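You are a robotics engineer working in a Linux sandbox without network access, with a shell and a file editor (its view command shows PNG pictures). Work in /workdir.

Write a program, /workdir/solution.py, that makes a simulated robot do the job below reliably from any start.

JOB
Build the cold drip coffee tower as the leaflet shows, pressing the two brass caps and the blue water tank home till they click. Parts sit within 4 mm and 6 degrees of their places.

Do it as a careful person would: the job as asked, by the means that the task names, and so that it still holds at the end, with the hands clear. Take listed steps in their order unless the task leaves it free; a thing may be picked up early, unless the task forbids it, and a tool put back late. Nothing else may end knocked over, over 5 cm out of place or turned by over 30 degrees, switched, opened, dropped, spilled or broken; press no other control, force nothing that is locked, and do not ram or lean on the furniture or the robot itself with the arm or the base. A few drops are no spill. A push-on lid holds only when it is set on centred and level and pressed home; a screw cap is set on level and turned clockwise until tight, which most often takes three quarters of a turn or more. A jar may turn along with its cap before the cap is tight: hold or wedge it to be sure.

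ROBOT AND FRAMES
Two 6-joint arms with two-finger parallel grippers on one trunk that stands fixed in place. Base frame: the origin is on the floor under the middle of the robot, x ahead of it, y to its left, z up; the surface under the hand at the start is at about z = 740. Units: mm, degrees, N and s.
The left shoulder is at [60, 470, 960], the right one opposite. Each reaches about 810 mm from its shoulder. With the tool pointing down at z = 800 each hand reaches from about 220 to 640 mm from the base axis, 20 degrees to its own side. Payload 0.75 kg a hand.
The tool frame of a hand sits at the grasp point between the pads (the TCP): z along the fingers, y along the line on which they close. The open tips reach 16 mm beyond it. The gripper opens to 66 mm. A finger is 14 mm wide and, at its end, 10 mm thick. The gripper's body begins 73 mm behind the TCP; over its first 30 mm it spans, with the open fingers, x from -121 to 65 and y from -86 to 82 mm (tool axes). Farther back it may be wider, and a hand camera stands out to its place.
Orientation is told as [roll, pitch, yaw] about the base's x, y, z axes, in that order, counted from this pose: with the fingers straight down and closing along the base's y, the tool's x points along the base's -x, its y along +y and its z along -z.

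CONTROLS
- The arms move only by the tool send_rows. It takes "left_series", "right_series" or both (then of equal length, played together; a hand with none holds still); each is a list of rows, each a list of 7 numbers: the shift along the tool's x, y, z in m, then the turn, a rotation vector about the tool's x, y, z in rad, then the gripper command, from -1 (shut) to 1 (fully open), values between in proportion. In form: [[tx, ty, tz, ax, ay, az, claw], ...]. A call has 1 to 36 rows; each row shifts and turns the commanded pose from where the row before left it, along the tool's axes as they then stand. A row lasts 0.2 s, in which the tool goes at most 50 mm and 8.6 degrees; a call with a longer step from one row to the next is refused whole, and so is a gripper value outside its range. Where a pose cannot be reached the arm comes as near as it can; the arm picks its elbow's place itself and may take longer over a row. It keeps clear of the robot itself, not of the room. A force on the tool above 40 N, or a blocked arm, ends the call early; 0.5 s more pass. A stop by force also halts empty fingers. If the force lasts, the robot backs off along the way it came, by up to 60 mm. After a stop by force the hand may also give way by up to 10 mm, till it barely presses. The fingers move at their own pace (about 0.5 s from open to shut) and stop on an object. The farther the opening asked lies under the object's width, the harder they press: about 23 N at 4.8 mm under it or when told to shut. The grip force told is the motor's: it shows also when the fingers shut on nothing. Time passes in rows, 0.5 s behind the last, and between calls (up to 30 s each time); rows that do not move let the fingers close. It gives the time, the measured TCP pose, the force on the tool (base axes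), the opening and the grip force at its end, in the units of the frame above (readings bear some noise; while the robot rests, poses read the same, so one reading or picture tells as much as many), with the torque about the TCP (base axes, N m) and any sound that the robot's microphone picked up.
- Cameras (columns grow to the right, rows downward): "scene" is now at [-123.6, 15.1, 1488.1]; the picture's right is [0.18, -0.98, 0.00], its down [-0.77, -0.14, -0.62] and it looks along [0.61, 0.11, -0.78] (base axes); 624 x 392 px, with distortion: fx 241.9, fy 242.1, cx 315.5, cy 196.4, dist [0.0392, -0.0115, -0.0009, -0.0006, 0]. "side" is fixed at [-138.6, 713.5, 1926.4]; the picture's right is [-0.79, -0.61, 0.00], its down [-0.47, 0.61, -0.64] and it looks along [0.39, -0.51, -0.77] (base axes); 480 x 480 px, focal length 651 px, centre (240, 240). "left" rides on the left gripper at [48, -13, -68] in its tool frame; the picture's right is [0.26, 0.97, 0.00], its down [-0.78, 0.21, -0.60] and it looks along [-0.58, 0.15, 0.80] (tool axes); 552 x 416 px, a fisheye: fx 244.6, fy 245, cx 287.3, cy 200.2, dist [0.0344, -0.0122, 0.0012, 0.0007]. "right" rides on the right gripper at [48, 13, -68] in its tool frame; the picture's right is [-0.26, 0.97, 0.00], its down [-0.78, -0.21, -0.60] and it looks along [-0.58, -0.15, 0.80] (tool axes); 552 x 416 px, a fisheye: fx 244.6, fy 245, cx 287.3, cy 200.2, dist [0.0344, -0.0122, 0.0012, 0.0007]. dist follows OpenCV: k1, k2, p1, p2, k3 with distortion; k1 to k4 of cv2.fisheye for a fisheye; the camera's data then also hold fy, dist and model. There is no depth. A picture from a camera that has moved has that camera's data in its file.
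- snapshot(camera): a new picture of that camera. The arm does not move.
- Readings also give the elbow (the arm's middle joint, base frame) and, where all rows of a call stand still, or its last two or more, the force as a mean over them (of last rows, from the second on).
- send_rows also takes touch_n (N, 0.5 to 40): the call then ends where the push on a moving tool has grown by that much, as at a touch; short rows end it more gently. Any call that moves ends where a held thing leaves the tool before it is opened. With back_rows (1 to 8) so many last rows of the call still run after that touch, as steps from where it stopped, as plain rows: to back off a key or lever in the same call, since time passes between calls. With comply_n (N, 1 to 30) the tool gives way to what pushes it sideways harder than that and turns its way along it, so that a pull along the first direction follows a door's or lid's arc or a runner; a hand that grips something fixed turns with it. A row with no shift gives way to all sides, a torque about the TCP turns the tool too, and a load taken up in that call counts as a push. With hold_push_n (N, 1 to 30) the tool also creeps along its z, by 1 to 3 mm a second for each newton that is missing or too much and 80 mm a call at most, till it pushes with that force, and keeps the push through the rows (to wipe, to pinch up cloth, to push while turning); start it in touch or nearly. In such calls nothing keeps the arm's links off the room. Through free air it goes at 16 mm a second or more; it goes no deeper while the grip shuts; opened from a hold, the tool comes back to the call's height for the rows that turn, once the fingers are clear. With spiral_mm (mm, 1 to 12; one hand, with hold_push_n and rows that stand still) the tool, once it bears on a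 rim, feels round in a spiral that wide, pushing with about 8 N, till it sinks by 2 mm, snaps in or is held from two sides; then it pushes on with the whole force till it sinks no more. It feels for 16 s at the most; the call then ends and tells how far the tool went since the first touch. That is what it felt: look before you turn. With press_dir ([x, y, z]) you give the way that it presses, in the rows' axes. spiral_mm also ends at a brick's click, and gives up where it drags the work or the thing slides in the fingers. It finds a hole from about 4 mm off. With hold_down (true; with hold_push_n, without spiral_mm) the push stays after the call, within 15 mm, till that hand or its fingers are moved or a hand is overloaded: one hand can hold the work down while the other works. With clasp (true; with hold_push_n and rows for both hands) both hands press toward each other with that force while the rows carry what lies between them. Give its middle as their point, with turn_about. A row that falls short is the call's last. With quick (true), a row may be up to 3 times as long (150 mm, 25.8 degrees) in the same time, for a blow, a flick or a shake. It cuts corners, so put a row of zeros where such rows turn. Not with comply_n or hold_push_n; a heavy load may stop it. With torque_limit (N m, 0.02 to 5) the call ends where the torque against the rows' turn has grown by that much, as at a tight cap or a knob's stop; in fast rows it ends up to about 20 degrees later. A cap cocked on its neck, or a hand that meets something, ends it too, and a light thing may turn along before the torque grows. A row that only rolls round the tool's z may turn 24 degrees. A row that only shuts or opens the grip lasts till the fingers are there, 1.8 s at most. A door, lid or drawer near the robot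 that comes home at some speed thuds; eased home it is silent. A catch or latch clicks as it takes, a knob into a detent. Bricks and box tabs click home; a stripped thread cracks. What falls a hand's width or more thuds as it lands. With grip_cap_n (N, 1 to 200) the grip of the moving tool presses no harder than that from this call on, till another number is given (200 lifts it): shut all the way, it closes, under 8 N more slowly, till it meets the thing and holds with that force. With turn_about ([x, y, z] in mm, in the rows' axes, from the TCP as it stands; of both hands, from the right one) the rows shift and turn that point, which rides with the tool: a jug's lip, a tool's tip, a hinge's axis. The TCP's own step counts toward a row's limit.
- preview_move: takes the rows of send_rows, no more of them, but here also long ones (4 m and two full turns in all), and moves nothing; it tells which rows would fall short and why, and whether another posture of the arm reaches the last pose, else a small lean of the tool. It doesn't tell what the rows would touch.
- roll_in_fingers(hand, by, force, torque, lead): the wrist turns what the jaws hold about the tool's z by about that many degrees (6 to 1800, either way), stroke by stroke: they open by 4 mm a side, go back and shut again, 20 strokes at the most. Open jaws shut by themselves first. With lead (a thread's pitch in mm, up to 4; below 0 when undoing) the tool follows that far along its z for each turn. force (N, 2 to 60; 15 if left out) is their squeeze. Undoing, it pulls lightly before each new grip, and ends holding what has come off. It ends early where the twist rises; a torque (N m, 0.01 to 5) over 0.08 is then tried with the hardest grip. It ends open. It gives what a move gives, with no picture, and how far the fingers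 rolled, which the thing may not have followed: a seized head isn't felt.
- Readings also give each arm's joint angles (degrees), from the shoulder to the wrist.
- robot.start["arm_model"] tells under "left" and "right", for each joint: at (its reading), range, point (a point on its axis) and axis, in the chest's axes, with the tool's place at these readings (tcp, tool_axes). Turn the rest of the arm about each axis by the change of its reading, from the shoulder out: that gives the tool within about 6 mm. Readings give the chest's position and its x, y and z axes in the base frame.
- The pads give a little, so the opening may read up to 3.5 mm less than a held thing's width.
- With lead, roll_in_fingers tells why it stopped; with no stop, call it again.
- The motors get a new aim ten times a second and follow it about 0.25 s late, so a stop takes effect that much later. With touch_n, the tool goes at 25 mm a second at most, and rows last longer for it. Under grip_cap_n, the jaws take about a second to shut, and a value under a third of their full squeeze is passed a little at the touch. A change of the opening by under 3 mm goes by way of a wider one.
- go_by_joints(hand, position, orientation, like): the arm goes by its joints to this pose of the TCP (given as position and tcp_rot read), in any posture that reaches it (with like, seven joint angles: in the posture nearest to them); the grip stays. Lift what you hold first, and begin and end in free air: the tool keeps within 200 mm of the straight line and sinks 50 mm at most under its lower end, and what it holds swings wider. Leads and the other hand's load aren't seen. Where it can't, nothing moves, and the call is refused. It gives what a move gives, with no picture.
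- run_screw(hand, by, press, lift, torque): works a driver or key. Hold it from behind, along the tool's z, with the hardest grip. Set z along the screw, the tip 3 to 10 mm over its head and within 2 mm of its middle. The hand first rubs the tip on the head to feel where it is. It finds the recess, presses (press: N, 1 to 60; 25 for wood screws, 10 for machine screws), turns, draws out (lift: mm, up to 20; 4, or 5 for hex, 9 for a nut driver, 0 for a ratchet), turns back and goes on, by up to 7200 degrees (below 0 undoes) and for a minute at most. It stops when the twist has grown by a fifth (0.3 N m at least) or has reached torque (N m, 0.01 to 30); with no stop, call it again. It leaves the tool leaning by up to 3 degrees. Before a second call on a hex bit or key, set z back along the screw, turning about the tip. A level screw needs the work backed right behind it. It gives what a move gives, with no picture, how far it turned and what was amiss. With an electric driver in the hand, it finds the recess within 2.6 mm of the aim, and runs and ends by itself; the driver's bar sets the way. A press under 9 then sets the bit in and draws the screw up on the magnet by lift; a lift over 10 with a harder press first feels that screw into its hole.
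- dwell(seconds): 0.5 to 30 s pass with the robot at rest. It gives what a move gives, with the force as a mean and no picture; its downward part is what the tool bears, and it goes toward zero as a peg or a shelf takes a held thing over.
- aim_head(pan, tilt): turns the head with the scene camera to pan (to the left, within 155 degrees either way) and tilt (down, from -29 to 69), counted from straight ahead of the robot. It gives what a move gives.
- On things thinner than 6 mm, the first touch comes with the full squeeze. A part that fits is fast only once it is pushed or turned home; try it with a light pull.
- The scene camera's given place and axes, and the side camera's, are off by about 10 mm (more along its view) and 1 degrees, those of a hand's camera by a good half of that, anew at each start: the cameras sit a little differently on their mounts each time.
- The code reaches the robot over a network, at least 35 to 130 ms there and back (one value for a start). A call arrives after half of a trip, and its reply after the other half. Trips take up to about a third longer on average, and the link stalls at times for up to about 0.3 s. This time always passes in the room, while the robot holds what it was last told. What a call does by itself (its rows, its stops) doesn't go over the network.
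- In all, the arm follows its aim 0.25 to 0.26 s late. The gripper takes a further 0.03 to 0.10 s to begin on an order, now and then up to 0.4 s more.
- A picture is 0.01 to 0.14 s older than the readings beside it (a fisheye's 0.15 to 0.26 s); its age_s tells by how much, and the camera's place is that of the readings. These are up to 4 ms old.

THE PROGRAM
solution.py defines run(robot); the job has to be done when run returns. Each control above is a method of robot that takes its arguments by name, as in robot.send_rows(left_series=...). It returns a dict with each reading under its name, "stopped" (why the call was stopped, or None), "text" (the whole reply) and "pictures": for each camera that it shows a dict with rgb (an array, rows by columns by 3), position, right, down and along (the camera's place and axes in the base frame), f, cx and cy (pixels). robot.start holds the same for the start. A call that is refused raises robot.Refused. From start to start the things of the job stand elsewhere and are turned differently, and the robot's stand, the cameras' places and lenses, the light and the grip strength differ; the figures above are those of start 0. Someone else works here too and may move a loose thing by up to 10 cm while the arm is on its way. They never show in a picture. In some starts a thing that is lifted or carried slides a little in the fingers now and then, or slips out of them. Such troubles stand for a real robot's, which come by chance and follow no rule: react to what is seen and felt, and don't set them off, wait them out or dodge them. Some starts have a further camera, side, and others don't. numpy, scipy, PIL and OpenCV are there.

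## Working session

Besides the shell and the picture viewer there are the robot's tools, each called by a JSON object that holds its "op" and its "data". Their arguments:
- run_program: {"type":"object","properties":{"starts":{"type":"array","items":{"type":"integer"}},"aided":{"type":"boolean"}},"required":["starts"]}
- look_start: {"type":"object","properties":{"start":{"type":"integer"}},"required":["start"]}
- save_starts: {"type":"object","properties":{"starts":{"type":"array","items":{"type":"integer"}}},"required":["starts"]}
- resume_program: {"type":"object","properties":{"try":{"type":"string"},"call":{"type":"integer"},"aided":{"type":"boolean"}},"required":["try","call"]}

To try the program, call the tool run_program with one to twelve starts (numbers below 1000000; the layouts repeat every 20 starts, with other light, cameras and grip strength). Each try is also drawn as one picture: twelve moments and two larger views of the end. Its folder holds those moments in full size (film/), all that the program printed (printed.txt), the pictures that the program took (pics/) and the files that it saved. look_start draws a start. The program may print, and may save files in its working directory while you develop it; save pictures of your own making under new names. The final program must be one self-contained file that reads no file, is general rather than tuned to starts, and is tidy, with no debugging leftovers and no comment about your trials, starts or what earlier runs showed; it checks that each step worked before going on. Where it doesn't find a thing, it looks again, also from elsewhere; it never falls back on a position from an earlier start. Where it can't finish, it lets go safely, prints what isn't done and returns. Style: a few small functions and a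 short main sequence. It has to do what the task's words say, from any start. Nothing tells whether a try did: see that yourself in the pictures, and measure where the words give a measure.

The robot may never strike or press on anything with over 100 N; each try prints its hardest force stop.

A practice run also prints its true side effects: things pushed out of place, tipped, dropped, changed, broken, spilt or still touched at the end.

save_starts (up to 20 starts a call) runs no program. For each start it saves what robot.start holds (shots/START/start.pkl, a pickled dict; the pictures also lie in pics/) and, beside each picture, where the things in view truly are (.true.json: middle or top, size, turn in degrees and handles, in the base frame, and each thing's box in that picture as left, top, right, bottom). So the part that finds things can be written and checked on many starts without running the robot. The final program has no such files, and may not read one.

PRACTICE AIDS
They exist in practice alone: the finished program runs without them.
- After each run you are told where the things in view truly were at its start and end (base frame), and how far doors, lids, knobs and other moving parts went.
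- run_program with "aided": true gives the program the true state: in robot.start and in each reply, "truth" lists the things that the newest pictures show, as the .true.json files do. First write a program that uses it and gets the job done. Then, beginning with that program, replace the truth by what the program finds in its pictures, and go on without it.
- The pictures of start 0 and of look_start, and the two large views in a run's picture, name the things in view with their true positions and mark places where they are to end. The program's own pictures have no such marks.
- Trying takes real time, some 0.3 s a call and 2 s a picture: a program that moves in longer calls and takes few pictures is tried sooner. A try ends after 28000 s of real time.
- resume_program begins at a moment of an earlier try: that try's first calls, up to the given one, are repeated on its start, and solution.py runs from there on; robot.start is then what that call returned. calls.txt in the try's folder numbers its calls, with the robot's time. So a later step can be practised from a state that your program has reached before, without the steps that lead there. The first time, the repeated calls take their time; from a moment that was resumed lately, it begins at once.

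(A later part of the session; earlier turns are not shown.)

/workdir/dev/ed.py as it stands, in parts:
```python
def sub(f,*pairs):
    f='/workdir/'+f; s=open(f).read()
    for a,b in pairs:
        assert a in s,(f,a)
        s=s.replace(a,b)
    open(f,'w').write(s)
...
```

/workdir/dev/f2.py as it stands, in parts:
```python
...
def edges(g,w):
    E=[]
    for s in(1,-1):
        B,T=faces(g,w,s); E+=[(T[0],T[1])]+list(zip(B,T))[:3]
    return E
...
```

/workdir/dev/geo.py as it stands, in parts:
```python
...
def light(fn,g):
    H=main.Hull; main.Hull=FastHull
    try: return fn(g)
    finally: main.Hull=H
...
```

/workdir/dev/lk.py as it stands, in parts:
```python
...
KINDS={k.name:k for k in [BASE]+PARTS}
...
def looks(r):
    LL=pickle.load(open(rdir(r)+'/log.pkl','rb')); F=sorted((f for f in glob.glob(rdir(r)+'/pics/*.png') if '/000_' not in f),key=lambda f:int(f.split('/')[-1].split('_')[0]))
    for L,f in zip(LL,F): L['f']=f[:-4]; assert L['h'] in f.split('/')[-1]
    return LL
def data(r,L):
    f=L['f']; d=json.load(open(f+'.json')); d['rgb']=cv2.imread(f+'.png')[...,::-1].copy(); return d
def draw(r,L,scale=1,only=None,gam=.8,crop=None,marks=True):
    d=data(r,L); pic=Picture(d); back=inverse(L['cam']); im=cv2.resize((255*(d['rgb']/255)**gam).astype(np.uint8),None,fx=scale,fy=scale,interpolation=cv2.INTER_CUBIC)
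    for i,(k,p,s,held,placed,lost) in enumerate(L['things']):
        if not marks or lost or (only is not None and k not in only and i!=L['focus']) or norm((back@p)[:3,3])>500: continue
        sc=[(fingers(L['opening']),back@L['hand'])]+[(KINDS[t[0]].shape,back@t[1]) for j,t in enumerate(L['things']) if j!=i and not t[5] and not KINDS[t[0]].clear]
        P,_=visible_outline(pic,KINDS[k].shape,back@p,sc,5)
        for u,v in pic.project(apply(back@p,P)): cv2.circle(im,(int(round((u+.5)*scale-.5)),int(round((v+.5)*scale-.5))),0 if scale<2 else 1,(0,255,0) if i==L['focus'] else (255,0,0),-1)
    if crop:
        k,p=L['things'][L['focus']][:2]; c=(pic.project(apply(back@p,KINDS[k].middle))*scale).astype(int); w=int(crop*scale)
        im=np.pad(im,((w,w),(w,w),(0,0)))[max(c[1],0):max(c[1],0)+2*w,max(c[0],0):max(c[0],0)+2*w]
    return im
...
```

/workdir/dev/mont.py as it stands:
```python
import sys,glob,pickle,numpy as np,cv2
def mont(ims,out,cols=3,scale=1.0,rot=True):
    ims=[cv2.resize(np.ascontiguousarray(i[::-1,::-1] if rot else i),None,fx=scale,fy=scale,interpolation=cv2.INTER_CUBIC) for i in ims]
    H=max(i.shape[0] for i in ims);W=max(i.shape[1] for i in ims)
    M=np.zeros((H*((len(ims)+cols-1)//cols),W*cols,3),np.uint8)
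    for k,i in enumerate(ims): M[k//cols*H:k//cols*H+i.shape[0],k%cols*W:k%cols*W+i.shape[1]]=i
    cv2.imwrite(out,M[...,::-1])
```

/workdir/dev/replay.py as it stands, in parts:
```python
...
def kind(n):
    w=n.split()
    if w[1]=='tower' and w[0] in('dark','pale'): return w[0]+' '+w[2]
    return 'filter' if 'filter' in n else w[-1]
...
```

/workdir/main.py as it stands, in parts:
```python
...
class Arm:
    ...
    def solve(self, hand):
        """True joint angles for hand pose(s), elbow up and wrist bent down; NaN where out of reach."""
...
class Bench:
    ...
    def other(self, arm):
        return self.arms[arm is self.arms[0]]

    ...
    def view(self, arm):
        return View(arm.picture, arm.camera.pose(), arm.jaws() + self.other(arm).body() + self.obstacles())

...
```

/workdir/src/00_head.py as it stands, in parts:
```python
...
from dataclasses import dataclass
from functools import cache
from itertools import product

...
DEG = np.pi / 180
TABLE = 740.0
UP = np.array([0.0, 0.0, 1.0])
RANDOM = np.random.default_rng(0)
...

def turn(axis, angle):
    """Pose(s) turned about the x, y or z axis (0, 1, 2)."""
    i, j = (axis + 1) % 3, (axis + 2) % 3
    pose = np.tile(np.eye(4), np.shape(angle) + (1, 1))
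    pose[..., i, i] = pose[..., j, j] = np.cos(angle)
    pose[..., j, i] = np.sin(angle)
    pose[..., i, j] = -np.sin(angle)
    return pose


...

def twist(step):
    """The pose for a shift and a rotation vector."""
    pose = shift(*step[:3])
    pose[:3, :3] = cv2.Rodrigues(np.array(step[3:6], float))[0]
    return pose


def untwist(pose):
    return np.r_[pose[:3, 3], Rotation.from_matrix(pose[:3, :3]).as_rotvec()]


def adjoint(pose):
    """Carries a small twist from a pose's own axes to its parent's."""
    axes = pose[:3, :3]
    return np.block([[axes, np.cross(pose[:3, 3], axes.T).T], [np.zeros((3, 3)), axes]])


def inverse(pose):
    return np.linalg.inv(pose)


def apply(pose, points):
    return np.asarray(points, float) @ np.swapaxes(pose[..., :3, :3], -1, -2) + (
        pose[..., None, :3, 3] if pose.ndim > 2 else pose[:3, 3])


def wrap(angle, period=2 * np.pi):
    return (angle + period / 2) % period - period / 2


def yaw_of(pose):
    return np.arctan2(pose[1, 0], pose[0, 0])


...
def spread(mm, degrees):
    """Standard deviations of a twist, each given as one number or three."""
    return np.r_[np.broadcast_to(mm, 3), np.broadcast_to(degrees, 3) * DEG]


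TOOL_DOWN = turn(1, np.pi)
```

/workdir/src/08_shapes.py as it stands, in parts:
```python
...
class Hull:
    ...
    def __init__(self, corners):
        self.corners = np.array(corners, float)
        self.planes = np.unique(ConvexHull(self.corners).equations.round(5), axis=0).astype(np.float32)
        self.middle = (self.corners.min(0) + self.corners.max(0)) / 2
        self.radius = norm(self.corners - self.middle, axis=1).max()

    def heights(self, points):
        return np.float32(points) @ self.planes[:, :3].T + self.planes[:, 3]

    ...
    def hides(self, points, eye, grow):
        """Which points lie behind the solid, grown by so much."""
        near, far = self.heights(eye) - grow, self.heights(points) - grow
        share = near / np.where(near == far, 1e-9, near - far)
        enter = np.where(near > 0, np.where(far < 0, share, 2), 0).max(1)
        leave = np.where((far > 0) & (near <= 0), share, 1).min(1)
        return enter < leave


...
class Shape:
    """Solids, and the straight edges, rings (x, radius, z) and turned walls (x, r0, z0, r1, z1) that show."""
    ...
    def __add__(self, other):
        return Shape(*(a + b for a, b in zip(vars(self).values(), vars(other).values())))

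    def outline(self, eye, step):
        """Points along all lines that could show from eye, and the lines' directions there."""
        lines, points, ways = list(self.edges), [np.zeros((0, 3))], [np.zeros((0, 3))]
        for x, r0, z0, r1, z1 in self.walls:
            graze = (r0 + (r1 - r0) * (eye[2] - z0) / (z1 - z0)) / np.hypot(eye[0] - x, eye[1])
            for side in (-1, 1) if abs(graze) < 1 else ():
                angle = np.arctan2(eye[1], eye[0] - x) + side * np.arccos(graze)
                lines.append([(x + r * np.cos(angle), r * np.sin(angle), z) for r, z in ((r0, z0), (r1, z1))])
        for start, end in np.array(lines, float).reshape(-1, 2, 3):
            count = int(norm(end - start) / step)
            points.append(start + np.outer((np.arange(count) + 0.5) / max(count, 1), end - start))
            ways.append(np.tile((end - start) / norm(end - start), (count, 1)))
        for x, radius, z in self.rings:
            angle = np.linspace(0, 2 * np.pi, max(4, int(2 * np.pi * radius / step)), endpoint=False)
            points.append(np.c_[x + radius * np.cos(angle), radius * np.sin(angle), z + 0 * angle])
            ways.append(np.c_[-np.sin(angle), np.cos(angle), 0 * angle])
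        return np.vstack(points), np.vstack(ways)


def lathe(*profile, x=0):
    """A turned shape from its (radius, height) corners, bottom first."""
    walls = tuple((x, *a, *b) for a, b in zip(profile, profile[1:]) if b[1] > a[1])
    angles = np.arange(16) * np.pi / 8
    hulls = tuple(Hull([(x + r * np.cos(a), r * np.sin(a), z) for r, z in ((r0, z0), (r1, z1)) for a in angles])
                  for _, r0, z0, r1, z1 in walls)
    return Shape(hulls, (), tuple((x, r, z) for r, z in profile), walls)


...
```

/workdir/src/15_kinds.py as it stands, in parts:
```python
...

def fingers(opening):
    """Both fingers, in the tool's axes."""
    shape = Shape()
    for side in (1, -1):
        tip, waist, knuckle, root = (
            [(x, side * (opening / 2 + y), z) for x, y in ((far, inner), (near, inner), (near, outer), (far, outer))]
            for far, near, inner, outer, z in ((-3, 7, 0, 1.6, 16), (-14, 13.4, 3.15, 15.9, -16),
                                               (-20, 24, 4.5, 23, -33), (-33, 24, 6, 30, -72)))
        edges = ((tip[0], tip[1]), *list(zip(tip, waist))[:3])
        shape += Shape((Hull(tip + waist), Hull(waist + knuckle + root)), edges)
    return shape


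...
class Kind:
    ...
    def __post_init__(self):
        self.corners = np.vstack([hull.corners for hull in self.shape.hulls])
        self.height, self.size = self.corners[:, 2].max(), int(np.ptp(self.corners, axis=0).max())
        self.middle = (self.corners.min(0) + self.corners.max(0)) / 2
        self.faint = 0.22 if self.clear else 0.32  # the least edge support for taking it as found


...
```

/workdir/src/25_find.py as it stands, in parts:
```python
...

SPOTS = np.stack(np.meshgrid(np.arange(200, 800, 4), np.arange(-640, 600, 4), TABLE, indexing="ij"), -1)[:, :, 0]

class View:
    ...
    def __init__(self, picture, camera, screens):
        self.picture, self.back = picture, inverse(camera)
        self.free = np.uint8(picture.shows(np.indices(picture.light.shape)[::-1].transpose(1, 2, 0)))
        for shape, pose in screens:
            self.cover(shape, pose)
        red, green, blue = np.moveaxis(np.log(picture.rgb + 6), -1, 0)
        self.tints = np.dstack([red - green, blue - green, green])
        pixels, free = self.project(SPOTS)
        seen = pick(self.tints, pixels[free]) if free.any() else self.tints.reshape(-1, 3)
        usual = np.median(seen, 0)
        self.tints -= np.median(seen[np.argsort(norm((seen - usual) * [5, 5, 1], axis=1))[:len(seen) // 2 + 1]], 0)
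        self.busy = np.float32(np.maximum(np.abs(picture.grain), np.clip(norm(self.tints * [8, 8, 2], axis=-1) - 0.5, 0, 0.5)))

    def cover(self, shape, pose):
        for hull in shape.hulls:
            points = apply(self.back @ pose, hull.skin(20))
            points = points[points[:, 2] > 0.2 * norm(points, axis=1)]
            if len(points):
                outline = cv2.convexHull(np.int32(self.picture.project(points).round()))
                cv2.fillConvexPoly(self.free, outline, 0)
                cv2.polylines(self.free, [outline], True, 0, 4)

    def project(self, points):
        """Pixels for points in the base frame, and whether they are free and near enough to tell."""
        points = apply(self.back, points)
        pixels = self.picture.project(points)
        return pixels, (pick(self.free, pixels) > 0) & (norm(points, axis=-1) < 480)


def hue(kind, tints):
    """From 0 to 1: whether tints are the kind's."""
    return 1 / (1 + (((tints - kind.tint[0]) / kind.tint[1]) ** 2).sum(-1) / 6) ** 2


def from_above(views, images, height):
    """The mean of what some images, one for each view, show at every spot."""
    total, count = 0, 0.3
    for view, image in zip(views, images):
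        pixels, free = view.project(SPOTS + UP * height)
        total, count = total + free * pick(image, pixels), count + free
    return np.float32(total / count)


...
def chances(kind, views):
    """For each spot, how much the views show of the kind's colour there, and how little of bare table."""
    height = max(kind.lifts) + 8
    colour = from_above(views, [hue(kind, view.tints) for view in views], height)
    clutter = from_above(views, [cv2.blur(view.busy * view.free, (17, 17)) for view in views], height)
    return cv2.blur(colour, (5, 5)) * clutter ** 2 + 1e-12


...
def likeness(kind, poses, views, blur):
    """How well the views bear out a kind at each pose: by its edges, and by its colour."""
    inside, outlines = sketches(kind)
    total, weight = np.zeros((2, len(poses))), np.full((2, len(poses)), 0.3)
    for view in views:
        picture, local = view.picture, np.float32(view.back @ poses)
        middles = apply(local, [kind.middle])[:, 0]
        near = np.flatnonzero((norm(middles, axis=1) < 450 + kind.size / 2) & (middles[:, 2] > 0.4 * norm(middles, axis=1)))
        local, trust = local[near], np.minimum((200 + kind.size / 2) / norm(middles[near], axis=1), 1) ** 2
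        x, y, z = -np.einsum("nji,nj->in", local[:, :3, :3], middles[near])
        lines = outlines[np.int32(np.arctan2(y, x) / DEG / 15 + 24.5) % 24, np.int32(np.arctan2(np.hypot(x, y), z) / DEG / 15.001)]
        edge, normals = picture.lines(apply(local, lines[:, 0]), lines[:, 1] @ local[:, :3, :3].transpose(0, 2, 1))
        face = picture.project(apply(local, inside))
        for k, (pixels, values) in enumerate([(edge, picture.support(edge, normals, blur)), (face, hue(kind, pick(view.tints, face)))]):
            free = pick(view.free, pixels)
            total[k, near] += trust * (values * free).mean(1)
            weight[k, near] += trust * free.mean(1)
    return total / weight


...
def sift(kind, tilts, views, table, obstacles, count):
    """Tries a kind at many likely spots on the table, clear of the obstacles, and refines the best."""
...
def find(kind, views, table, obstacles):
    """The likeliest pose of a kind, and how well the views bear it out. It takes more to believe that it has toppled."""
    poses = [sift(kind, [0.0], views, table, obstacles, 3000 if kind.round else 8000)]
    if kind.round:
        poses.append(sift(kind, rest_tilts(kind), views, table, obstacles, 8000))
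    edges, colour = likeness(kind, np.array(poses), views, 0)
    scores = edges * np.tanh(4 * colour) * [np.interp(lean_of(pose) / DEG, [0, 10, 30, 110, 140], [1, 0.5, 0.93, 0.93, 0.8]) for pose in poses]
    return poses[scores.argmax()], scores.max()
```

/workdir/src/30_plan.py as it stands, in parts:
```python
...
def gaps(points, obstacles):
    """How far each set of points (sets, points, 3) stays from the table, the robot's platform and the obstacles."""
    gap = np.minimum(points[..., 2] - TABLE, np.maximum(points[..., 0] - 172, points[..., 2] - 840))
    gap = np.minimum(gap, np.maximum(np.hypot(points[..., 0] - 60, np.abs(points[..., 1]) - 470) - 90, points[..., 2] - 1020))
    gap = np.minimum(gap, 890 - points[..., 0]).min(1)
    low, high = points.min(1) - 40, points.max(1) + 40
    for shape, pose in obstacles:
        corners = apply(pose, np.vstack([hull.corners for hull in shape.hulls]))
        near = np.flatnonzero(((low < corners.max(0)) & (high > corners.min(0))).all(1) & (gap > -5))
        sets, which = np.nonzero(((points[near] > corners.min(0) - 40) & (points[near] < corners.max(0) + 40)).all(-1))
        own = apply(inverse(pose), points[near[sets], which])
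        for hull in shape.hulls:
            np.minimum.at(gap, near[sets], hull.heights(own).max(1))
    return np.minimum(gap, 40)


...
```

```bash
cd /workdir; cp -r src src_020; cat > src/20_picture.py <<'E'
# ---------------------------------------------------------------- pictures

class Picture:
    """A hand camera's fisheye picture, with its edges. Pixels and directions in it are complex numbers."""

    def __init__(self, data):
        angles = np.linspace(0.01, 1.3, 40)
        radii, flat = angles * np.polyval([*data["dist"][::-1], 1], angles ** 2), np.tan(angles / 2)
        self.lens = np.float32(np.polyfit(flat ** 2, radii / flat, 4))
        self.f, self.fy, self.centre = float(data["f"]), float(data["fy"]), complex(data["cx"], data["cy"])
        self.rgb = data["rgb"]
        self.tones = self.smooth() @ np.float32([[0.33, 0.8, -0.4], [0.34, 0, 0.8], [0.33, -0.8, -0.4]])
        self.light = cv2.GaussianBlur(self.tones[..., 0], (0, 0), 2) + 25
        doubled = ((cv2.Sobel(self.tones, -1, 1, 0) + 1j * cv2.Sobel(self.tones, -1, 0, 1)) ** 2) @ np.complex64([1 / 64] * 3)
        self.grain = doubled / (np.abs(doubled) + (0.02 * self.light) ** 2)
        self.blurred = {0: pairs(self.grain)}

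    def smooth(self):
        return cv2.GaussianBlur(np.float32(self.rgb), (0, 0), 0.7)

    def project(self, points):
        """Pixels for points in the camera's axes."""
        x, y, z = np.moveaxis(points, -1, 0)
        far = np.sqrt(x * x + y * y + z * z) + 1e-4
        scale = np.polyval(self.lens, np.minimum((far - z) / (far + z), 0.6)) / (far + z)
        return x * scale * self.f + 1j * (y * scale * self.fy) + self.centre

    def shows(self, pixels):
        height, width = self.light.shape
        return (abs(pixels - self.centre) < 265) & (abs(pixels.real - width / 2) < width / 2 - 5) & (abs(pixels.imag - height / 2) < height / 2 - 5)

    def lines(self, points, ways):
        """Pixels for points on lines, and the lines' normals there."""
        pixels = self.project(points)
        along = self.project(points + 0.2 * ways) - pixels
        return pixels, along * (1j / (abs(along) + 1e-9))

    def support(self, pixels, normals, blur=0):
        """From -1 to 1: whether an edge with such a normal passes each pixel."""
        if blur not in self.blurred:
            self.blurred[blur] = cv2.GaussianBlur(self.blurred[0], (0, 0), blur)
        grain, doubled = pick(self.blurred[blur], pixels), normals * normals
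        return grain[..., 0] * doubled.real + grain[..., 1] * doubled.imag

    def nearest_edges(self, pixels, normals, reach):
        """How far along each normal the best edge lies, and how clear it is (0 to 1)."""
        offsets = np.arange(-reach - 2, reach + 2.1, 0.5)
        tones = sum(pick(self.tones, pixels[:, None] + (offsets + 1j * k) * normals[:, None], cv2.INTER_LINEAR) for k in (-1.2, 0, 1.2))
        steep = norm(tones[:, 4:] - tones[:, :-4], axis=-1) / 6 / pick(self.light, pixels)[:, None]
        before, at, after, offsets = steep[:, :-2], steep[:, 1:-1], steep[:, 2:], offsets[3:-3]
        peaks = at * ((at > before) & (at >= after))
        best = np.arange(len(pixels)), np.argmax(peaks / (peaks + 0.05) * np.exp(-0.8 * (offsets / reach) ** 2), 1)
        between = (before - after)[best] / np.minimum((before - 2 * at + after)[best], -1e-9)
        return offsets[best[1]] + np.clip(between, -1, 1) / 4, peaks[best] ** 2 / (peaks[best] ** 2 + 0.015 ** 2)


def pairs(numbers):
    return np.ascontiguousarray(numbers, np.complex64)[..., None].view(np.float32)


def pick(image, pixels, how=cv2.INTER_NEAREST):
    values = cv2.remap(image, pairs(np.atleast_2d(pixels)), None, how, borderMode=cv2.BORDER_REPLICATE)
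    return values.reshape(pixels.shape + image.shape[2:])


def hidden(points, eye, shape, grow):
    """Which points the shape hides from eye, all in its own axes."""
    rays, to, covered = points - eye, shape.balls[:, :3] - eye, np.zeros(len(points), bool)
    near = (to ** 2).sum(1) - np.maximum(rays @ to.T, 0) ** 2 / (rays ** 2).sum(1, keepdims=True) < (shape.balls[:, 3] + 3) ** 2
    for k in np.flatnonzero(near.any(0)):
        covered[near[:, k]] |= shape.hulls[k].hides(points[near[:, k]], eye, grow)
    return covered


def visible_outline(picture, shape, pose, screens):
    """The shape's outline, less what it and the screens hide. Poses are told from the camera."""
    eye = inverse(pose)[:3, 3]
    points, ways = shape.outline(eye, 3 * norm(shape.balls[:, :3] - eye, axis=1).mean() / picture.f)
    keep = picture.shows(picture.project(apply(pose, points))) & ~hidden(points, eye, shape, -0.2)
    for screen, place in screens if keep.any() else ():
        back = inverse(place)
        keep[keep] = ~hidden(apply(back @ pose, points[keep]), back[:3, 3], screen, 1.0)
    return points[keep], ways[keep]


def pixel_slopes(picture, pose, points):
    """How the points' pixels move with each of the six twists of the pose."""
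    moved = picture.project(apply(pose @ SMALL_TWISTS, points))
    return (moved[:6] - moved[6]).T / 1e-4


@dataclass
class Fit:
    """A shape's pose as fitted in a picture, how much of its outline bears it out, and what that tells."""
    pose: np.ndarray = None
    support: float = 0.0
    count: int = 0
    information: np.ndarray = None
    pull: np.ndarray = None

    @property
    def good(self):
        return self.support > 0.35 and self.count > 20


def roughly_align(picture, shape, pose, cov, screens, reach):
    """Tries many poses within cov, up to some pixels away. Returns the one best borne out by edges, and its outline."""
    while True:
        outline = visible_outline(picture, shape, pose, screens)
        if len(outline[0]) < 12:
            return pose, outline
        some = RANDOM.permutation(len(outline[0]))[:160]
        points, ways = outline[0][some], outline[1][some]
        pixels, normals = picture.lines(apply(pose, points), ways @ pose[:3, :3].T)
        slopes = pixel_slopes(picture, pose, points)
        leash = (slopes.conj().T @ slopes).real / len(points) / reach ** 2
        near = cov @ inverse(np.eye(6) + leash @ cov)
        sizes, axes = np.linalg.eigh((near + near.T) / 2)
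        root = axes * np.sqrt(np.maximum(sizes, 0))
        swings = np.sqrt(np.maximum(np.linalg.eigvalsh(root.T @ leash @ root), 0)) * reach
        if swings.max() < 0.6:
            return pose, outline
        blur = int(np.clip(round(swings.max() / 4), 0, 4))
        draws = np.float32(RANDOM.normal(size=(int(min(np.prod(1 + 2.5 * swings / (1 + blur)) * 8, 5000)), 6))) * 1.3
        draws[0] = 0
        scores = picture.support(np.complex64(pixels) + draws @ np.complex64(slopes @ root).T, np.complex64(normals), blur).mean(1)
        best = np.argmax(scores * np.exp(-0.01 * (draws ** 2).sum(1)))
        pose, reach = pose @ twist(root @ draws[best]), min(reach, swings.max()) / 2.5


def outline_bias(pose, points):
    """Covariance of the error that blur and an inexact shape leave in a fitted pose, however many points are used."""
    middle = points.mean(0)
    ray, size = middle - inverse(pose)[:3, 3], norm(points - middle, axis=1).mean()
    blur = 0.1 + 0.001 * norm(ray)
    root = np.c_[adjoint(shift(*middle)) * spread(blur, 3 * blur / size / DEG), np.r_[ray * 2 * blur / size, 0, 0, 0]]
    return root @ root.T


def track(picture, shape, expected, cov, screens, guess=None, reach=12):
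    """Fits a shape's outline to the picture's edges, near a pose that is expected with covariance cov."""
    pose, (points, ways) = roughly_align(picture, shape, expected if guess is None else guess, cov, screens, reach)
    if len(points) < 12:
        return Fit(pose)
    for band in (3, 2.5, 2, 1.5):
        pixels, normals = picture.lines(apply(pose, points), ways @ pose[:3, :3].T)
        offsets, clarity = picture.nearest_edges(pixels, normals, band)
        slopes = (pixel_slopes(picture, pose, points) * normals.conj()[:, None]).real
        step = untwist(inverse(expected) @ pose)
        offsets = offsets + slopes @ step
        variance = 0.4 ** 2 + (0.25 * picture.f / norm(apply(pose, points), axis=1)) ** 2
        for _ in range(4):
            weights = clarity / (1 + ((offsets - slopes @ step) / (0.4 * band)) ** 2)
            trust = weights / variance / (1 + weights.sum() / 30)
            information, pull = slopes.T @ (trust[:, None] * slopes), slopes.T @ (trust * offsets)
            step = cov @ np.linalg.solve(np.eye(6) + information @ cov, pull)
        pose = expected @ twist(step)
    pixels, normals = picture.lines(apply(pose, points), ways @ pose[:3, :3].T)
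    discount = inverse(np.eye(6) + information @ outline_bias(pose, points))
    return Fit(pose, picture.support(pixels, normals).mean(), len(points), discount @ information, discount @ pull)


E
python3 - <<'E'
import sys; sys.path.insert(0,'dev')
from ed import *
between('src/00_head.py','def turn(axis','def twist','''def still(shape):
    pose = np.zeros(shape + (4, 4))
    pose[..., range(4), range(4)] = 1
    return pose


def turn(axis, angle):
    """Pose(s) turned about the x, y or z axis (0, 1, 2)."""
    pose, i, j = still(np.shape(angle)), (axis + 1) % 3, (axis + 2) % 3
    pose[..., i, i] = pose[..., j, j] = np.cos(angle)
    pose[..., j, i] = np.sin(angle)
    pose[..., i, j] = -pose[..., j, i]
    return pose


def shift(x, y, z):
    """Shifted pose(s)."""
    pose = still(np.broadcast(x, y, z).shape)
    pose[..., 0, 3], pose[..., 1, 3], pose[..., 2, 3] = x, y, z
    return pose


''')
sub('src/00_head.py',('''    pose = np.zeros(shape + (4, 4))
    pose[..., range(4), range(4)] = 1
    return pose
''','''    return np.zeros(shape + (4, 4)) + np.eye(4)
'''))
between('src/00_head.py','def apply','def yaw_of','''def apply(pose, points):
    """One point, or rows of points, moved by pose(s)."""
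    if np.ndim(points) == 1:
        return pose[..., :3, :3] @ points + pose[..., :3, 3]
    return (pose[..., :3, :3] @ np.swapaxes(points, -1, -2) + pose[..., :3, 3:]).swapaxes(-1, -2)


''')
sub('src/00_head.py',("TOOL_DOWN = turn(1, np.pi)\n","TOOL_DOWN = turn(1, np.pi)\nSMALL_TWISTS = np.array([twist(step) for step in 1e-4 * np.eye(7, 6)])\n"),("import cache\n","import cache, cached_property, lru_cache\n"))
sub('src/08_shapes.py',('''        return Shape(*(a + b for a, b in zip(vars(self).values(), vars(other).values())))
''','''        return Shape(self.hulls + other.hulls, self.edges + other.edges, self.rings + other.rings, self.walls + other.walls)

    @cached_property
    def corners(self):
        return np.vstack([hull.corners for hull in self.hulls])

    @cached_property
    def balls(self):
        """Middle and radius of a ball round each solid."""
        return np.array([(*hull.middle, norm(hull.corners - hull.middle, axis=1).max()) for hull in self.hulls])
'''),("        self.radius = norm(self.corners - self.middle, axis=1).max()\n",""),
("        return np.float32(points) @ self.planes[:, :3].T + self.planes[:, 3]",'        """How far rows of points lie outside each plane: (planes, points)."""\n        return self.planes[:, :3] @ np.float32(points).T + self.planes[:, 3:]'),
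("self.heights(eye) - grow","self.heights([eye]) - grow"),("2), 0).max(1)","2), 0).max(0)"),("share, 1).min(1)","share, 1).min(0)"))
between('src/08_shapes.py','        for start, end in np.array(lines','def lathe','''        starts, ends = np.array(lines, float).reshape(-1, 2, 3).transpose(1, 0, 2)
        line, share = divide(np.int32(norm(ends - starts, axis=1) / step))
        spans = (ends - starts)[line]
        circles = np.array(self.rings, float).reshape(-1, 3)
        ring, angle = divide(np.maximum(np.int32(2 * np.pi * circles[:, 1] / step), 4))
        (x, radius, z), cos, sin = circles[ring].T, np.cos(2 * np.pi * angle), np.sin(2 * np.pi * angle)
        return (np.vstack([starts[line] + share[:, None] * spans, np.array([x + radius * cos, radius * sin, z]).T]),
                np.vstack([spans / norm(spans, axis=1, keepdims=True), np.array([-sin, cos, 0 * z]).T]))


def divide(counts):
    """Divides some lines into so many pieces each: the line of every piece, and how far along it its middle lies."""
    line = np.repeat(np.arange(len(counts)), counts)
    return line, (np.cumsum(counts)[line] - np.arange(len(line)) - 0.5) / counts[line]


''')
sub('src/08_shapes.py',("lines, points, ways = list(self.edges), [np.zeros((0, 3))], [np.zeros((0, 3))]","lines = list(self.edges)"))
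sub('src/15_kinds.py',("def fingers(opening):","@lru_cache(8)\ndef fingers(opening):"),("np.vstack([hull.corners for hull in self.shape.hulls])","self.shape.corners"))
sub('src/30_plan.py',("np.vstack([hull.corners for hull in shape.hulls])","shape.corners"),("hull.heights(own).max(1)","hull.heights(own).max(0)"))
sub('src/25_find.py',("picture.shows(np.indices(picture.light.shape)[::-1].transpose(1, 2, 0))","picture.shows(np.tensordot([1j, 1], np.indices(picture.light.shape), 1))"),
("np.log(picture.rgb + 6)","np.log(picture.smooth() + 6)"),("pick(self.tints, pixels[free]) if","pick(self.tints, pixels)[free] if"),
("np.int32(self.picture.project(points).round())","np.int32(pairs(self.picture.project(points)).round())"),
("SPOTS = np.stack(np.meshgrid(np.arange(200, 800, 4), np.arange(-640, 600, 4), TABLE, indexing=\"ij\"), -1)[:, :, 0]","SPOTS = np.float32(np.stack(np.meshgrid(np.arange(200, 800, 4), np.arange(-640, 600, 4), TABLE, indexing=\"ij\"), -1)[:, :, 0])"),
("points = apply(self.back, points)\n","points = apply(np.float32(self.back), points)\n"),
("SPOTS + UP * height","SPOTS + np.float32(UP * height)"),
('''def hue(kind, tints):
    """From 0 to 1: whether tints are the kind's."""
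    return 1 / (1 + (((tints - kind.tint[0]) / kind.tint[1]) ** 2).sum(-1) / 6) ** 2
''','''def hue(kind, view):
    """For each pixel, from 0 to 1: whether its tints are the kind's."""
    return 1 / (1 + sum(((tint - usual) / leeway) ** 2 for tint, usual, leeway in zip(cv2.split(view.tints), *kind.tint)) / 6) ** 2
'''),
("[hue(kind, view.tints) for view in views]","[view.hue for view in views]"),("hue(kind, pick(view.tints, face))","pick(view.hue, face)"),
("    poses = [sift(kind, [0.0]","    for view in views:\n        view.hue = hue(kind, view)\n    poses = [sift(kind, [0.0]"),
("    if kind.round:\n        poses.append","    if kind.round and likeness(kind, poses[0][None], views, 0)[0, 0] < 1.7 * kind.faint:\n        poses.append"),
("middles = apply(local, [kind.middle])[:, 0]","middles = apply(local, kind.middle)"),
("        local, trust = local[near]","        if not len(near):\n            continue\n        local, trust = local[near]"),
("apply(local, lines[:, 0]), lines[:, 1] @ local[:, :3, :3].transpose(0, 2, 1))","apply(local, lines[:, 0]), apply(local * np.float32([1, 1, 1, 0]), lines[:, 1]))"))
sub('dev/lk.py',("for u,v in pic.project(apply(back@p,P)):","for u,v in pairs(pic.project(apply(back@p,P)))[::2]:"),("sc,5)","sc)"),("(pic.project(apply(back@p,KINDS[k].middle))*scale)","(pairs(pic.project(apply(back@p,[KINDS[k].middle])))[0]*scale)"))
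E
grep -n "wrap(" src/*.py; python3 build.py; cd dev; export OPENBLAS_NUM_THREADS=1; time python3 -m cProfile -o ../v/prof.out d5.py 100; python3 -c "
import pstats; pstats.Stats('../v/prof.out').sort_stats('tottime').print_stats(16)" | tail -19 | cut -c1-130
```

```text
   ncalls  tottime  percall  cumtime  percall filename:lineno(function)
       21    0.289    0.014    0.451    0.021 /workdir/main.py:172(skin)
       16    0.237    0.015    1.125    0.070 /workdir/main.py:754(__init__)
       16    0.188    0.012    0.344    0.022 /workdir/main.py:587(__init__)
       48    0.153    0.003    0.153    0.003 {GaussianBlur}
     1883    0.133    0.000    0.133    0.000 {method 'reduce' of 'numpy.ufunc' objects}
    64/61    0.111    0.002    0.120    0.002 {built-in method _imp.create_dynamic}
      363    0.072    0.000    0.072    0.000 {built-in method marshal.loads}
       43    0.071    0.002    0.071    0.002 {built-in method builtins.compile}
       37    0.051    0.001    0.051    0.001 {method 'argsort' of 'numpy.ndarray' objects}
    36165    0.048    0.000    0.048    0.000 {built-in method numpy.array}
       32    0.046    0.001    0.046    0.001 {Sobel}
       16    0.039    0.002    0.058    0.004 /workdir/main.py:609(shows)
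      721    0.034    0.000    0.034    0.000 {method 'read' of '_io.BufferedReader' objects}

Traceback (most recent call last):
  File "d5.py", line 19, in <module>
    d,views,B=prep(n); found=[(BASE,B)]; T=table_top(views); obs=lambda:[(k.shape,p) for k,p in found]; line=f'{n} {T[0]} {T[1]}'; off=apply(B,[0,0,19])-[t for t in d['truth'] if 'base' in t['name']][0]['centre']
                                           ~~~~~~~~~^^^^^^^
  File "/workdir/main.py", line 799, in table_top
    bare = from_above(views, [cv2.blur(view.busy, (9, 9)) < 0.12 for view in views], 0) > 0.5
           ~~~~~~~~~~^^^^^^^^^^^^^^^^^^^^^^^^^^^^^^^^^^^^^^^^^^^^^^^^^^^^^^^^^^^^^^^^^^
  File "/workdir/main.py", line 793, in from_above
    total, count = total + free * pick(image, pixels), count + free
                                  ~~~~^^^^^^^^^^^^^^^
  File "/workdir/main.py", line 643, in pick
    values = cv2.remap(image, pairs(np.atleast_2d(pixels)), None, how, borderMode=cv2.BORDER_REPLICATE)
cv2.error: OpenCV(4.12.0) :-1: error: (-5:Bad argument) in function 'remap'
> Overload resolution failed:
>  - src data type = bool is not supported
>  - Expected Ptr<cv::UMat> for argument 'src'


real	0m3.318s
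user	0m2.716s
sys	0m0.509s
```

```bash
cd /workdir; for s in 200 204 212 205 207 211; do echo "## $s"; grep -E 'TEXT' runs/020_start$s/detail.txt | grep -v -E 'hardest press|stops so far' | cut -c1-190 | head -8; done; cat runs/020_start212/printed.txt | head; cat runs/020_start212/pics/000_scene.json | cut -c1-300
```

```text
## 200
* c43 TEXT the right forearm leant on something, up to 38 N
* c43 TEXT stopped in row 6 (right hand): the arm was blocked; the commanded pose is now the measured one
* c44 TEXT the right forearm leant on something, up to 6 N
* c51 TEXT the right wrist leant on something, up to 32 N
* c51 TEXT stopped in row 10 (right hand): the arm was blocked (hand on something outside); the commanded pose is now the measured one
## 204
* c63 TEXT the right wrist leant on something, up to 9 N
* c65 TEXT the right wrist leant on something, up to 10 N
## 212
* c41 TEXT the right wrist leant on something, up to 42 N
* c41 TEXT stopped in row 25 (right hand): the arm was blocked (hand on something outside); the commanded pose is now the measured one
* c43 TEXT the right wrist leant on something, up to 41 N
* c43 TEXT stopped in row 5 (right hand): the arm was blocked; the commanded pose is now the measured one
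## 205
## 207
## 211
{"position": [-122.3, 9.9, 1488.8], "right": [0.1158, -0.9933, 0.0], "down": [-0.7742, -0.0903, -0.6265], "along": [0.6223, 0.0725, -0.7794], "f": 238.4, "cx": 315.5, "cy": 196.4, "fy": 238.6, "dist": [0.0392, -0.0115, -0.0009, -0.0006, 0], "model": "radial", "age_s": 0.117}
```

{"op": "look_start", "data": {"start": 212}}

```text
t: 0.0
left_position: [355.5, 221.0, 1024.4]
left_tcp_rot: [0.4, 0.5, 0.0]
left_force: [-0.5, -0.7, 0.5]
left_moment: [-0.03, 0.01, 0.0]
left_opening: 66.1
left_grip_force: 0.1
left_joint angles: [40.1, 5.9, 0.0, 89.5, 0.0, 85.3, 40.1]
left_elbow: [130.2, 415.1, 1251.1]
right_position: [336.4, -111.0, 1000.8]
right_tcp_rot: [-0.6, 0.4, 0.0]
right_force: [-0.6, -0.5, -1.0]
right_moment: [-0.05, 0.03, -0.01]
right_opening: 66.0
right_grip_force: 0.1
right_joint angles: [52.4, 19.5, 0.0, 74.8, 0.0, 86.5, 52.4]
right_elbow: [154.8, -346.0, 1224.0]
chest position: [-0.0, 0.1, 960.0]
chest axes: [[1.0, 0.0, 0.0], [0.0, 1.0, 0.0], [0.0, 0.0, 1.0]]
head pan, tilt: [6.6, 51.2]
pictures: runs/021_start212/pics/000_scene.png, runs/021_start212/pics/000_right.png, runs/021_start212/pics/000_left.png, runs/021_start212/pics/000_side.png
```

View /workdir/runs/021_start212/pics/000_scene.png

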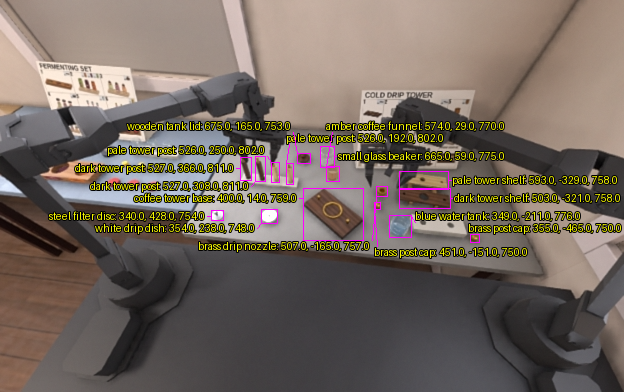

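```bash
cd /workdir; for s in 200 204 212; do grep -B4 -A3 -m1 'leant' runs/020_start$s/detail.txt | cut -c1-120; done; cd dev; python3 - <<'E'
from lk import *
for r in ('020_start200','020_start204','020_start212'):
    for i,L in enumerate(looks(r)):
        if L['h']=='right' and L['fn']=='close_views' and i<45: print(r,i,L['n'],L['hand'][:3,3],'wrist',apply(L['hand'],[0,0,-200]),L['q']/DEG,L['force'])
E
```

```text
c40 find filter 0.46 [355.2 281.2 754.] tilt 0 views 16
c40 find beaker 0.44 [322.4 -180.3 775.] tilt 0 views 16
c40 search nozzle
c42 L18 close_views r j2.5/0.9 delf:0.86 pelf:0.80 tank:0.49 bker:0.33
* c43 TEXT the right forearm leant on something, up to 38 N
* c43 TEXT hardest press of base, trunk or arm so far: 36 N
* c43 TEXT stops so far: 1
* c43 TEXT stopped in row 6 (right hand): the arm was blocked; the commanded pose is now the measured one
c58 find lid 0.69 [415.6 158.6 753.] tilt 0 views 3
* c58 found lid e[-5.4 -0.4 0.] lean 0.0/0 foot 0
c58 search tank
c61 L24 close_views r j2.5/0.5 delf:0.88 nzle:0.88 ccap:0.75
* c63 TEXT the right wrist leant on something, up to 9 N
c64 L25 close_views r j2.2/0.7 delf:0.79 pelf:0.89 nzle:0.70 ccap:0.82
* c65 TEXT the right wrist leant on something, up to 10 N
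c67 L26 close_views l j3.2/0.3 base:0.95 delf:0.78 pelf:0.86 nzle:0.87 ccap:0.51
c40 find tank 0.47 [348.3 -205.2 776.] tilt 0 views 16
c40 find filter 0.58 [338.3 431.2 754.] tilt 0 views 16
c40 find beaker 0.39 [668.1 62.3 775.] tilt 0 views 16
c40 search cap
* c41 TEXT the right wrist leant on something, up to 42 N
* c41 TEXT hardest press of base, trunk or arm so far: 38 N
* c41 TEXT stops so far: 1
* c41 TEXT stopped in row 25 (right hand): the arm was blocked (hand on something outside); the commanded pose is now th
020_start200 18 42 [ 320.6 -453.3  827.6] wrist [ 278.4 -595.   962.3] [ -29.8   13.8  142.3   59.4   56.8 -151. ] [ 2.9 -0.3  3.5]
020_start200 20 50 [ 388.5 -469.2  843.2] wrist [ 488.8 -579.3  976.6] [ -14.2   34.    97.6   24.2   91.4 -155.2] [-9.2  2.   1.8]
020_start200 24 62 [344.7 132.1 821.7] wrist [329.7 -15.7 955.5] [ 59.3  50.3  69.8  52.1  23.3 -67.1] [-5.3 -8.4  3.7]
020_start204 20 49 [572.   -1.9 874. ] wrist [ 525.7 -143.2 1007.7] [ 35.1  54.8  49.7  41.7  42.1 -60.5] [-12.9  -9.2   1.5]
020_start204 23 58 [363.3  39.8 864.1] wrist [ 309.7  -54.4 1032.2] [59.3 34.8 83.2  0.8 29.3 -1. ] [ -5.6 -10.2   1.7]
020_start204 24 61 [ 293.8 -305.9  857.3] wrist [ 309.  -157.6  990.6] [ 51.5  26.3 108.7 -23.7  88.5 157.2] [-4.7 -4.9  2.8]
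020_start204 25 64 [ 381.3 -535.7  899.1] wrist [ 455.9 -617.3 1065.8] [ -20.3   21.    99.6   14.8   90.  -153.9] [-3.  17.  -0.4]
020_start204 29 76 [424.4 -53.4 859.4] wrist [ 369.1 -147.3 1027.2] [ 46.4  28.9  94.7  17.1  25.1 -27. ] [-5.9 -6.6  2.6]
020_start204 32 84 [346.5 161.9 855.3] wrist [329.8  14.4 989.3] [ 61.   52.6  58.2  36.8  28.5 -49.3] [ -7.4 -12.4   2. ]
```

```bash
cd /workdir; sed -n '1,75p' runs/020_start205/detail.txt | grep -v -E 'tour' | cut -c1-135; grep -h -E 'find base' runs/020*/detail.txt | cut -c1-60 | tr '\n' ';'
```

```text
c5 find base 0.30 [393.2 -210.2 760.9] tilt 0 views 1
c7 find base 0.14 [464.1 -177.3 760.9] tilt 0 views 1
c9 find base 0.46 [476.6 -155.3 760.9] tilt 0 views 1
c28 find base 0.67 [481.3 -163.5 760.9] tilt 0 views 1
c44 find leaflet 0.63 [757.9 -314.1 870.] tilt 0 views 16
c44 find dark shelf 0.71 [500.7 -392.8 758.5] tilt 0 views 16
c44 find pale shelf 0.76 [589.2 -375.7 758.5] tilt 0 views 16
c44 find rails 0.40 [543.6 -385.3 747.] tilt 0 views 16
c44 find stand 0.83 [390.6 -345.1 751.2] tilt 0 views 16
c44 find dark post 0.56 [663.3 265.8 811.5] tilt 0 views 16
c44 find dark post 0.56 [691.7 316.5 811.5] tilt 0 views 16
c44 find pale post 0.50 [633.9 214.5 802.] tilt 0 views 16
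c44 find pale post 0.45 [606.9 163.5 802.] tilt 0 views 16
c44 find rack 0.56 [648.3 237.5 746.] tilt 0 views 16
c44 find dish 0.61 [491.7 79.8 748.5] tilt 0 views 16
c44 find lid 0.49 [462.6 299.4 753.] tilt 0 views 16
c44 find nozzle 0.72 [311.4 -271.9 757.] tilt 0 views 16
c44 find cap 0.68 [322.1 -133.5 750.] tilt 0 views 16
c44 find cap 0.50 [414.4 -8.7 750.] tilt 0 views 16
c44 find funnel 0.34 [385.4 63.7 770.] tilt 0 views 16
c44 find tank 0.57 [353.6 -472.3 776.] tilt 0 views 16
c44 find filter 0.40 [391.5 212.4 754.] tilt 0 views 16
c44 find beaker 0.35 [644.4 27.6 775.] tilt 0 views 16
c44 search pale post
c47 L20 close_views l j3.6/0.7 dost:0.68 dost:0.67 post:0.63 llid:0.83 bker:0.72
c50 L21 close_views l j2.0/0.5 dost:0.79 dost:0.84 post:0.61 dish:0.78 fnel:0.72 bker:0.32
c53 L22 close_views r j1.4/0.4 dost:0.70 dost:0.70 post:0.65 llid:0.79 bker:0.58
c53 find pale post 0.50 [628. 228.7 802.] tilt 0 views 3
* c53 found pale post e[-8. 16.7 0.] lean 0.0/0 foot 12
c53 search pale post
c56 L23 close_views l j2.6/0.3 dost:0.55 dost:0.71 post:0.21 dish:0.98 llid:0.80 fter:0.73 bker:0.58
c58 L24 close_views l j3.4/0.4 dost:0.84 dost:0.85 post:0.67 dish:0.96 ccap:0.57 fnel:0.84 bker:0.46
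c61 L25 close_views r j0.6/0.4 dost:0.31 dost:0.45 post:0.34 llid:0.70 fter:0.57 bker:0.56
c61 find pale post 0.51 [608.5 165.7 802.] tilt 0 views 3
* c61 found pale post e[0.5 4.7 0.] lean 0.0/0 foot 12
c61 search lid
c64 L26 close_views l j3.9/0.2 post:0.91 post:0.92 fter:0.73
c67 L27 close_views l j2.7/0.2 dost:0.79 dost:0.79 post:0.61 post:0.55 fnel:0.78 fter:0.58
c70 L28 close_views r j2.1/0.7 dost:0.81 dost:0.80 dish:0.84 fter:0.75 bker:0.51
c70 find lid 0.61 [461.1 301.1 753.] tilt 0 views 3
* c70 found lid e[-2.9 4.1 0.] lean 0.0/0 foot 0
c70 search cap
c72 L29 close_views r j0.5/0.6 base:0.90 delf:0.62 pelf:0.88 dish:0.64 ccap:0.88 fnel:0.88
c74 L30 close_views r j1.2/0.2 base:0.95 dish:0.69 ccap:0.75 fnel:0.73 fter:0.43 bker:0.33
c77 L31 close_views l j4.1/0.3 base:0.75 dish:0.80 llid:0.78 nzle:0.53 ccap:0.67 fnel:0.76 fter:0.73 bker:0.44
c77 find cap 0.71 [413.9 -9. 750.] tilt 0 views 3
* c77 found cap e[1.9 4. 0.] lean 0.0/0 foot 0
c77 search funnel
c80 L32 close_views l j1.9/0.4 post:0.59 dish:0.89 ccap:0.61 fter:0.85 bker:0.44
c83 L33 close_views l j1.9/0.5 base:0.74 post:0.56 dish:0.77 llid:0.78 ccap:0.66 ccap:0.83 fter:0.66
c86 L34 close_views r j2.2/0.2 base:0.89 dish:0.81 ccap:0.77 fter:0.68 bker:0.50
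c86 find funnel 0.71 [384.9 63.6 770.] tilt 0 views 3
* c86 found funnel e[0.9 3.6 0.] lean 0.0/0 foot 0
c86 search filter
c89 L35 close_views l j1.6/0.4 post:0.91 post:0.92 dish:0.69 llid:0.88 fnel:0.68 bker:0.55
c5 find base 0.55 [416. -65. 760.9] tilt 0 views 1;c24 find base 0.68 [431.5 -77.5 760.9] tilt 0 views 1;c5 find base 0.41 [434.1 -155.5 760.9] tilt 0 views 1;c24 find base 0.70 [460.2 -133.3 760.9] tilt 0 views 1;c5 find base 0.30 [393.2 -210.2 760.9] tilt 0 views 1;c7 find base 0.14 [464.1 -177.3 760.9] tilt 0 views 1;c9 find base 0.46 [476.6 -155.3 760.9] tilt 0 views 1;c28 find base 0.67 [481.3 -163.5 760.9] tilt 0 views 1;c5 find base 0.53 [460. -103.4 760.9] tilt 0 views 1;c24 find base 0.70 [462.7 -112. 760.9] tilt 0 views 1;c5 find base 0.60 [445.5 -53.2 760.9] tilt 0 views 1;c24 find base 0.71 [433.7 -57.4 760.9] tilt 0 views 1;c5 find base 0.67 [396.3 -1.9 760.9] tilt 0 views 1;c24 find base 0.66 [411.6 17.7 760.9] tilt 0 views 1;
```

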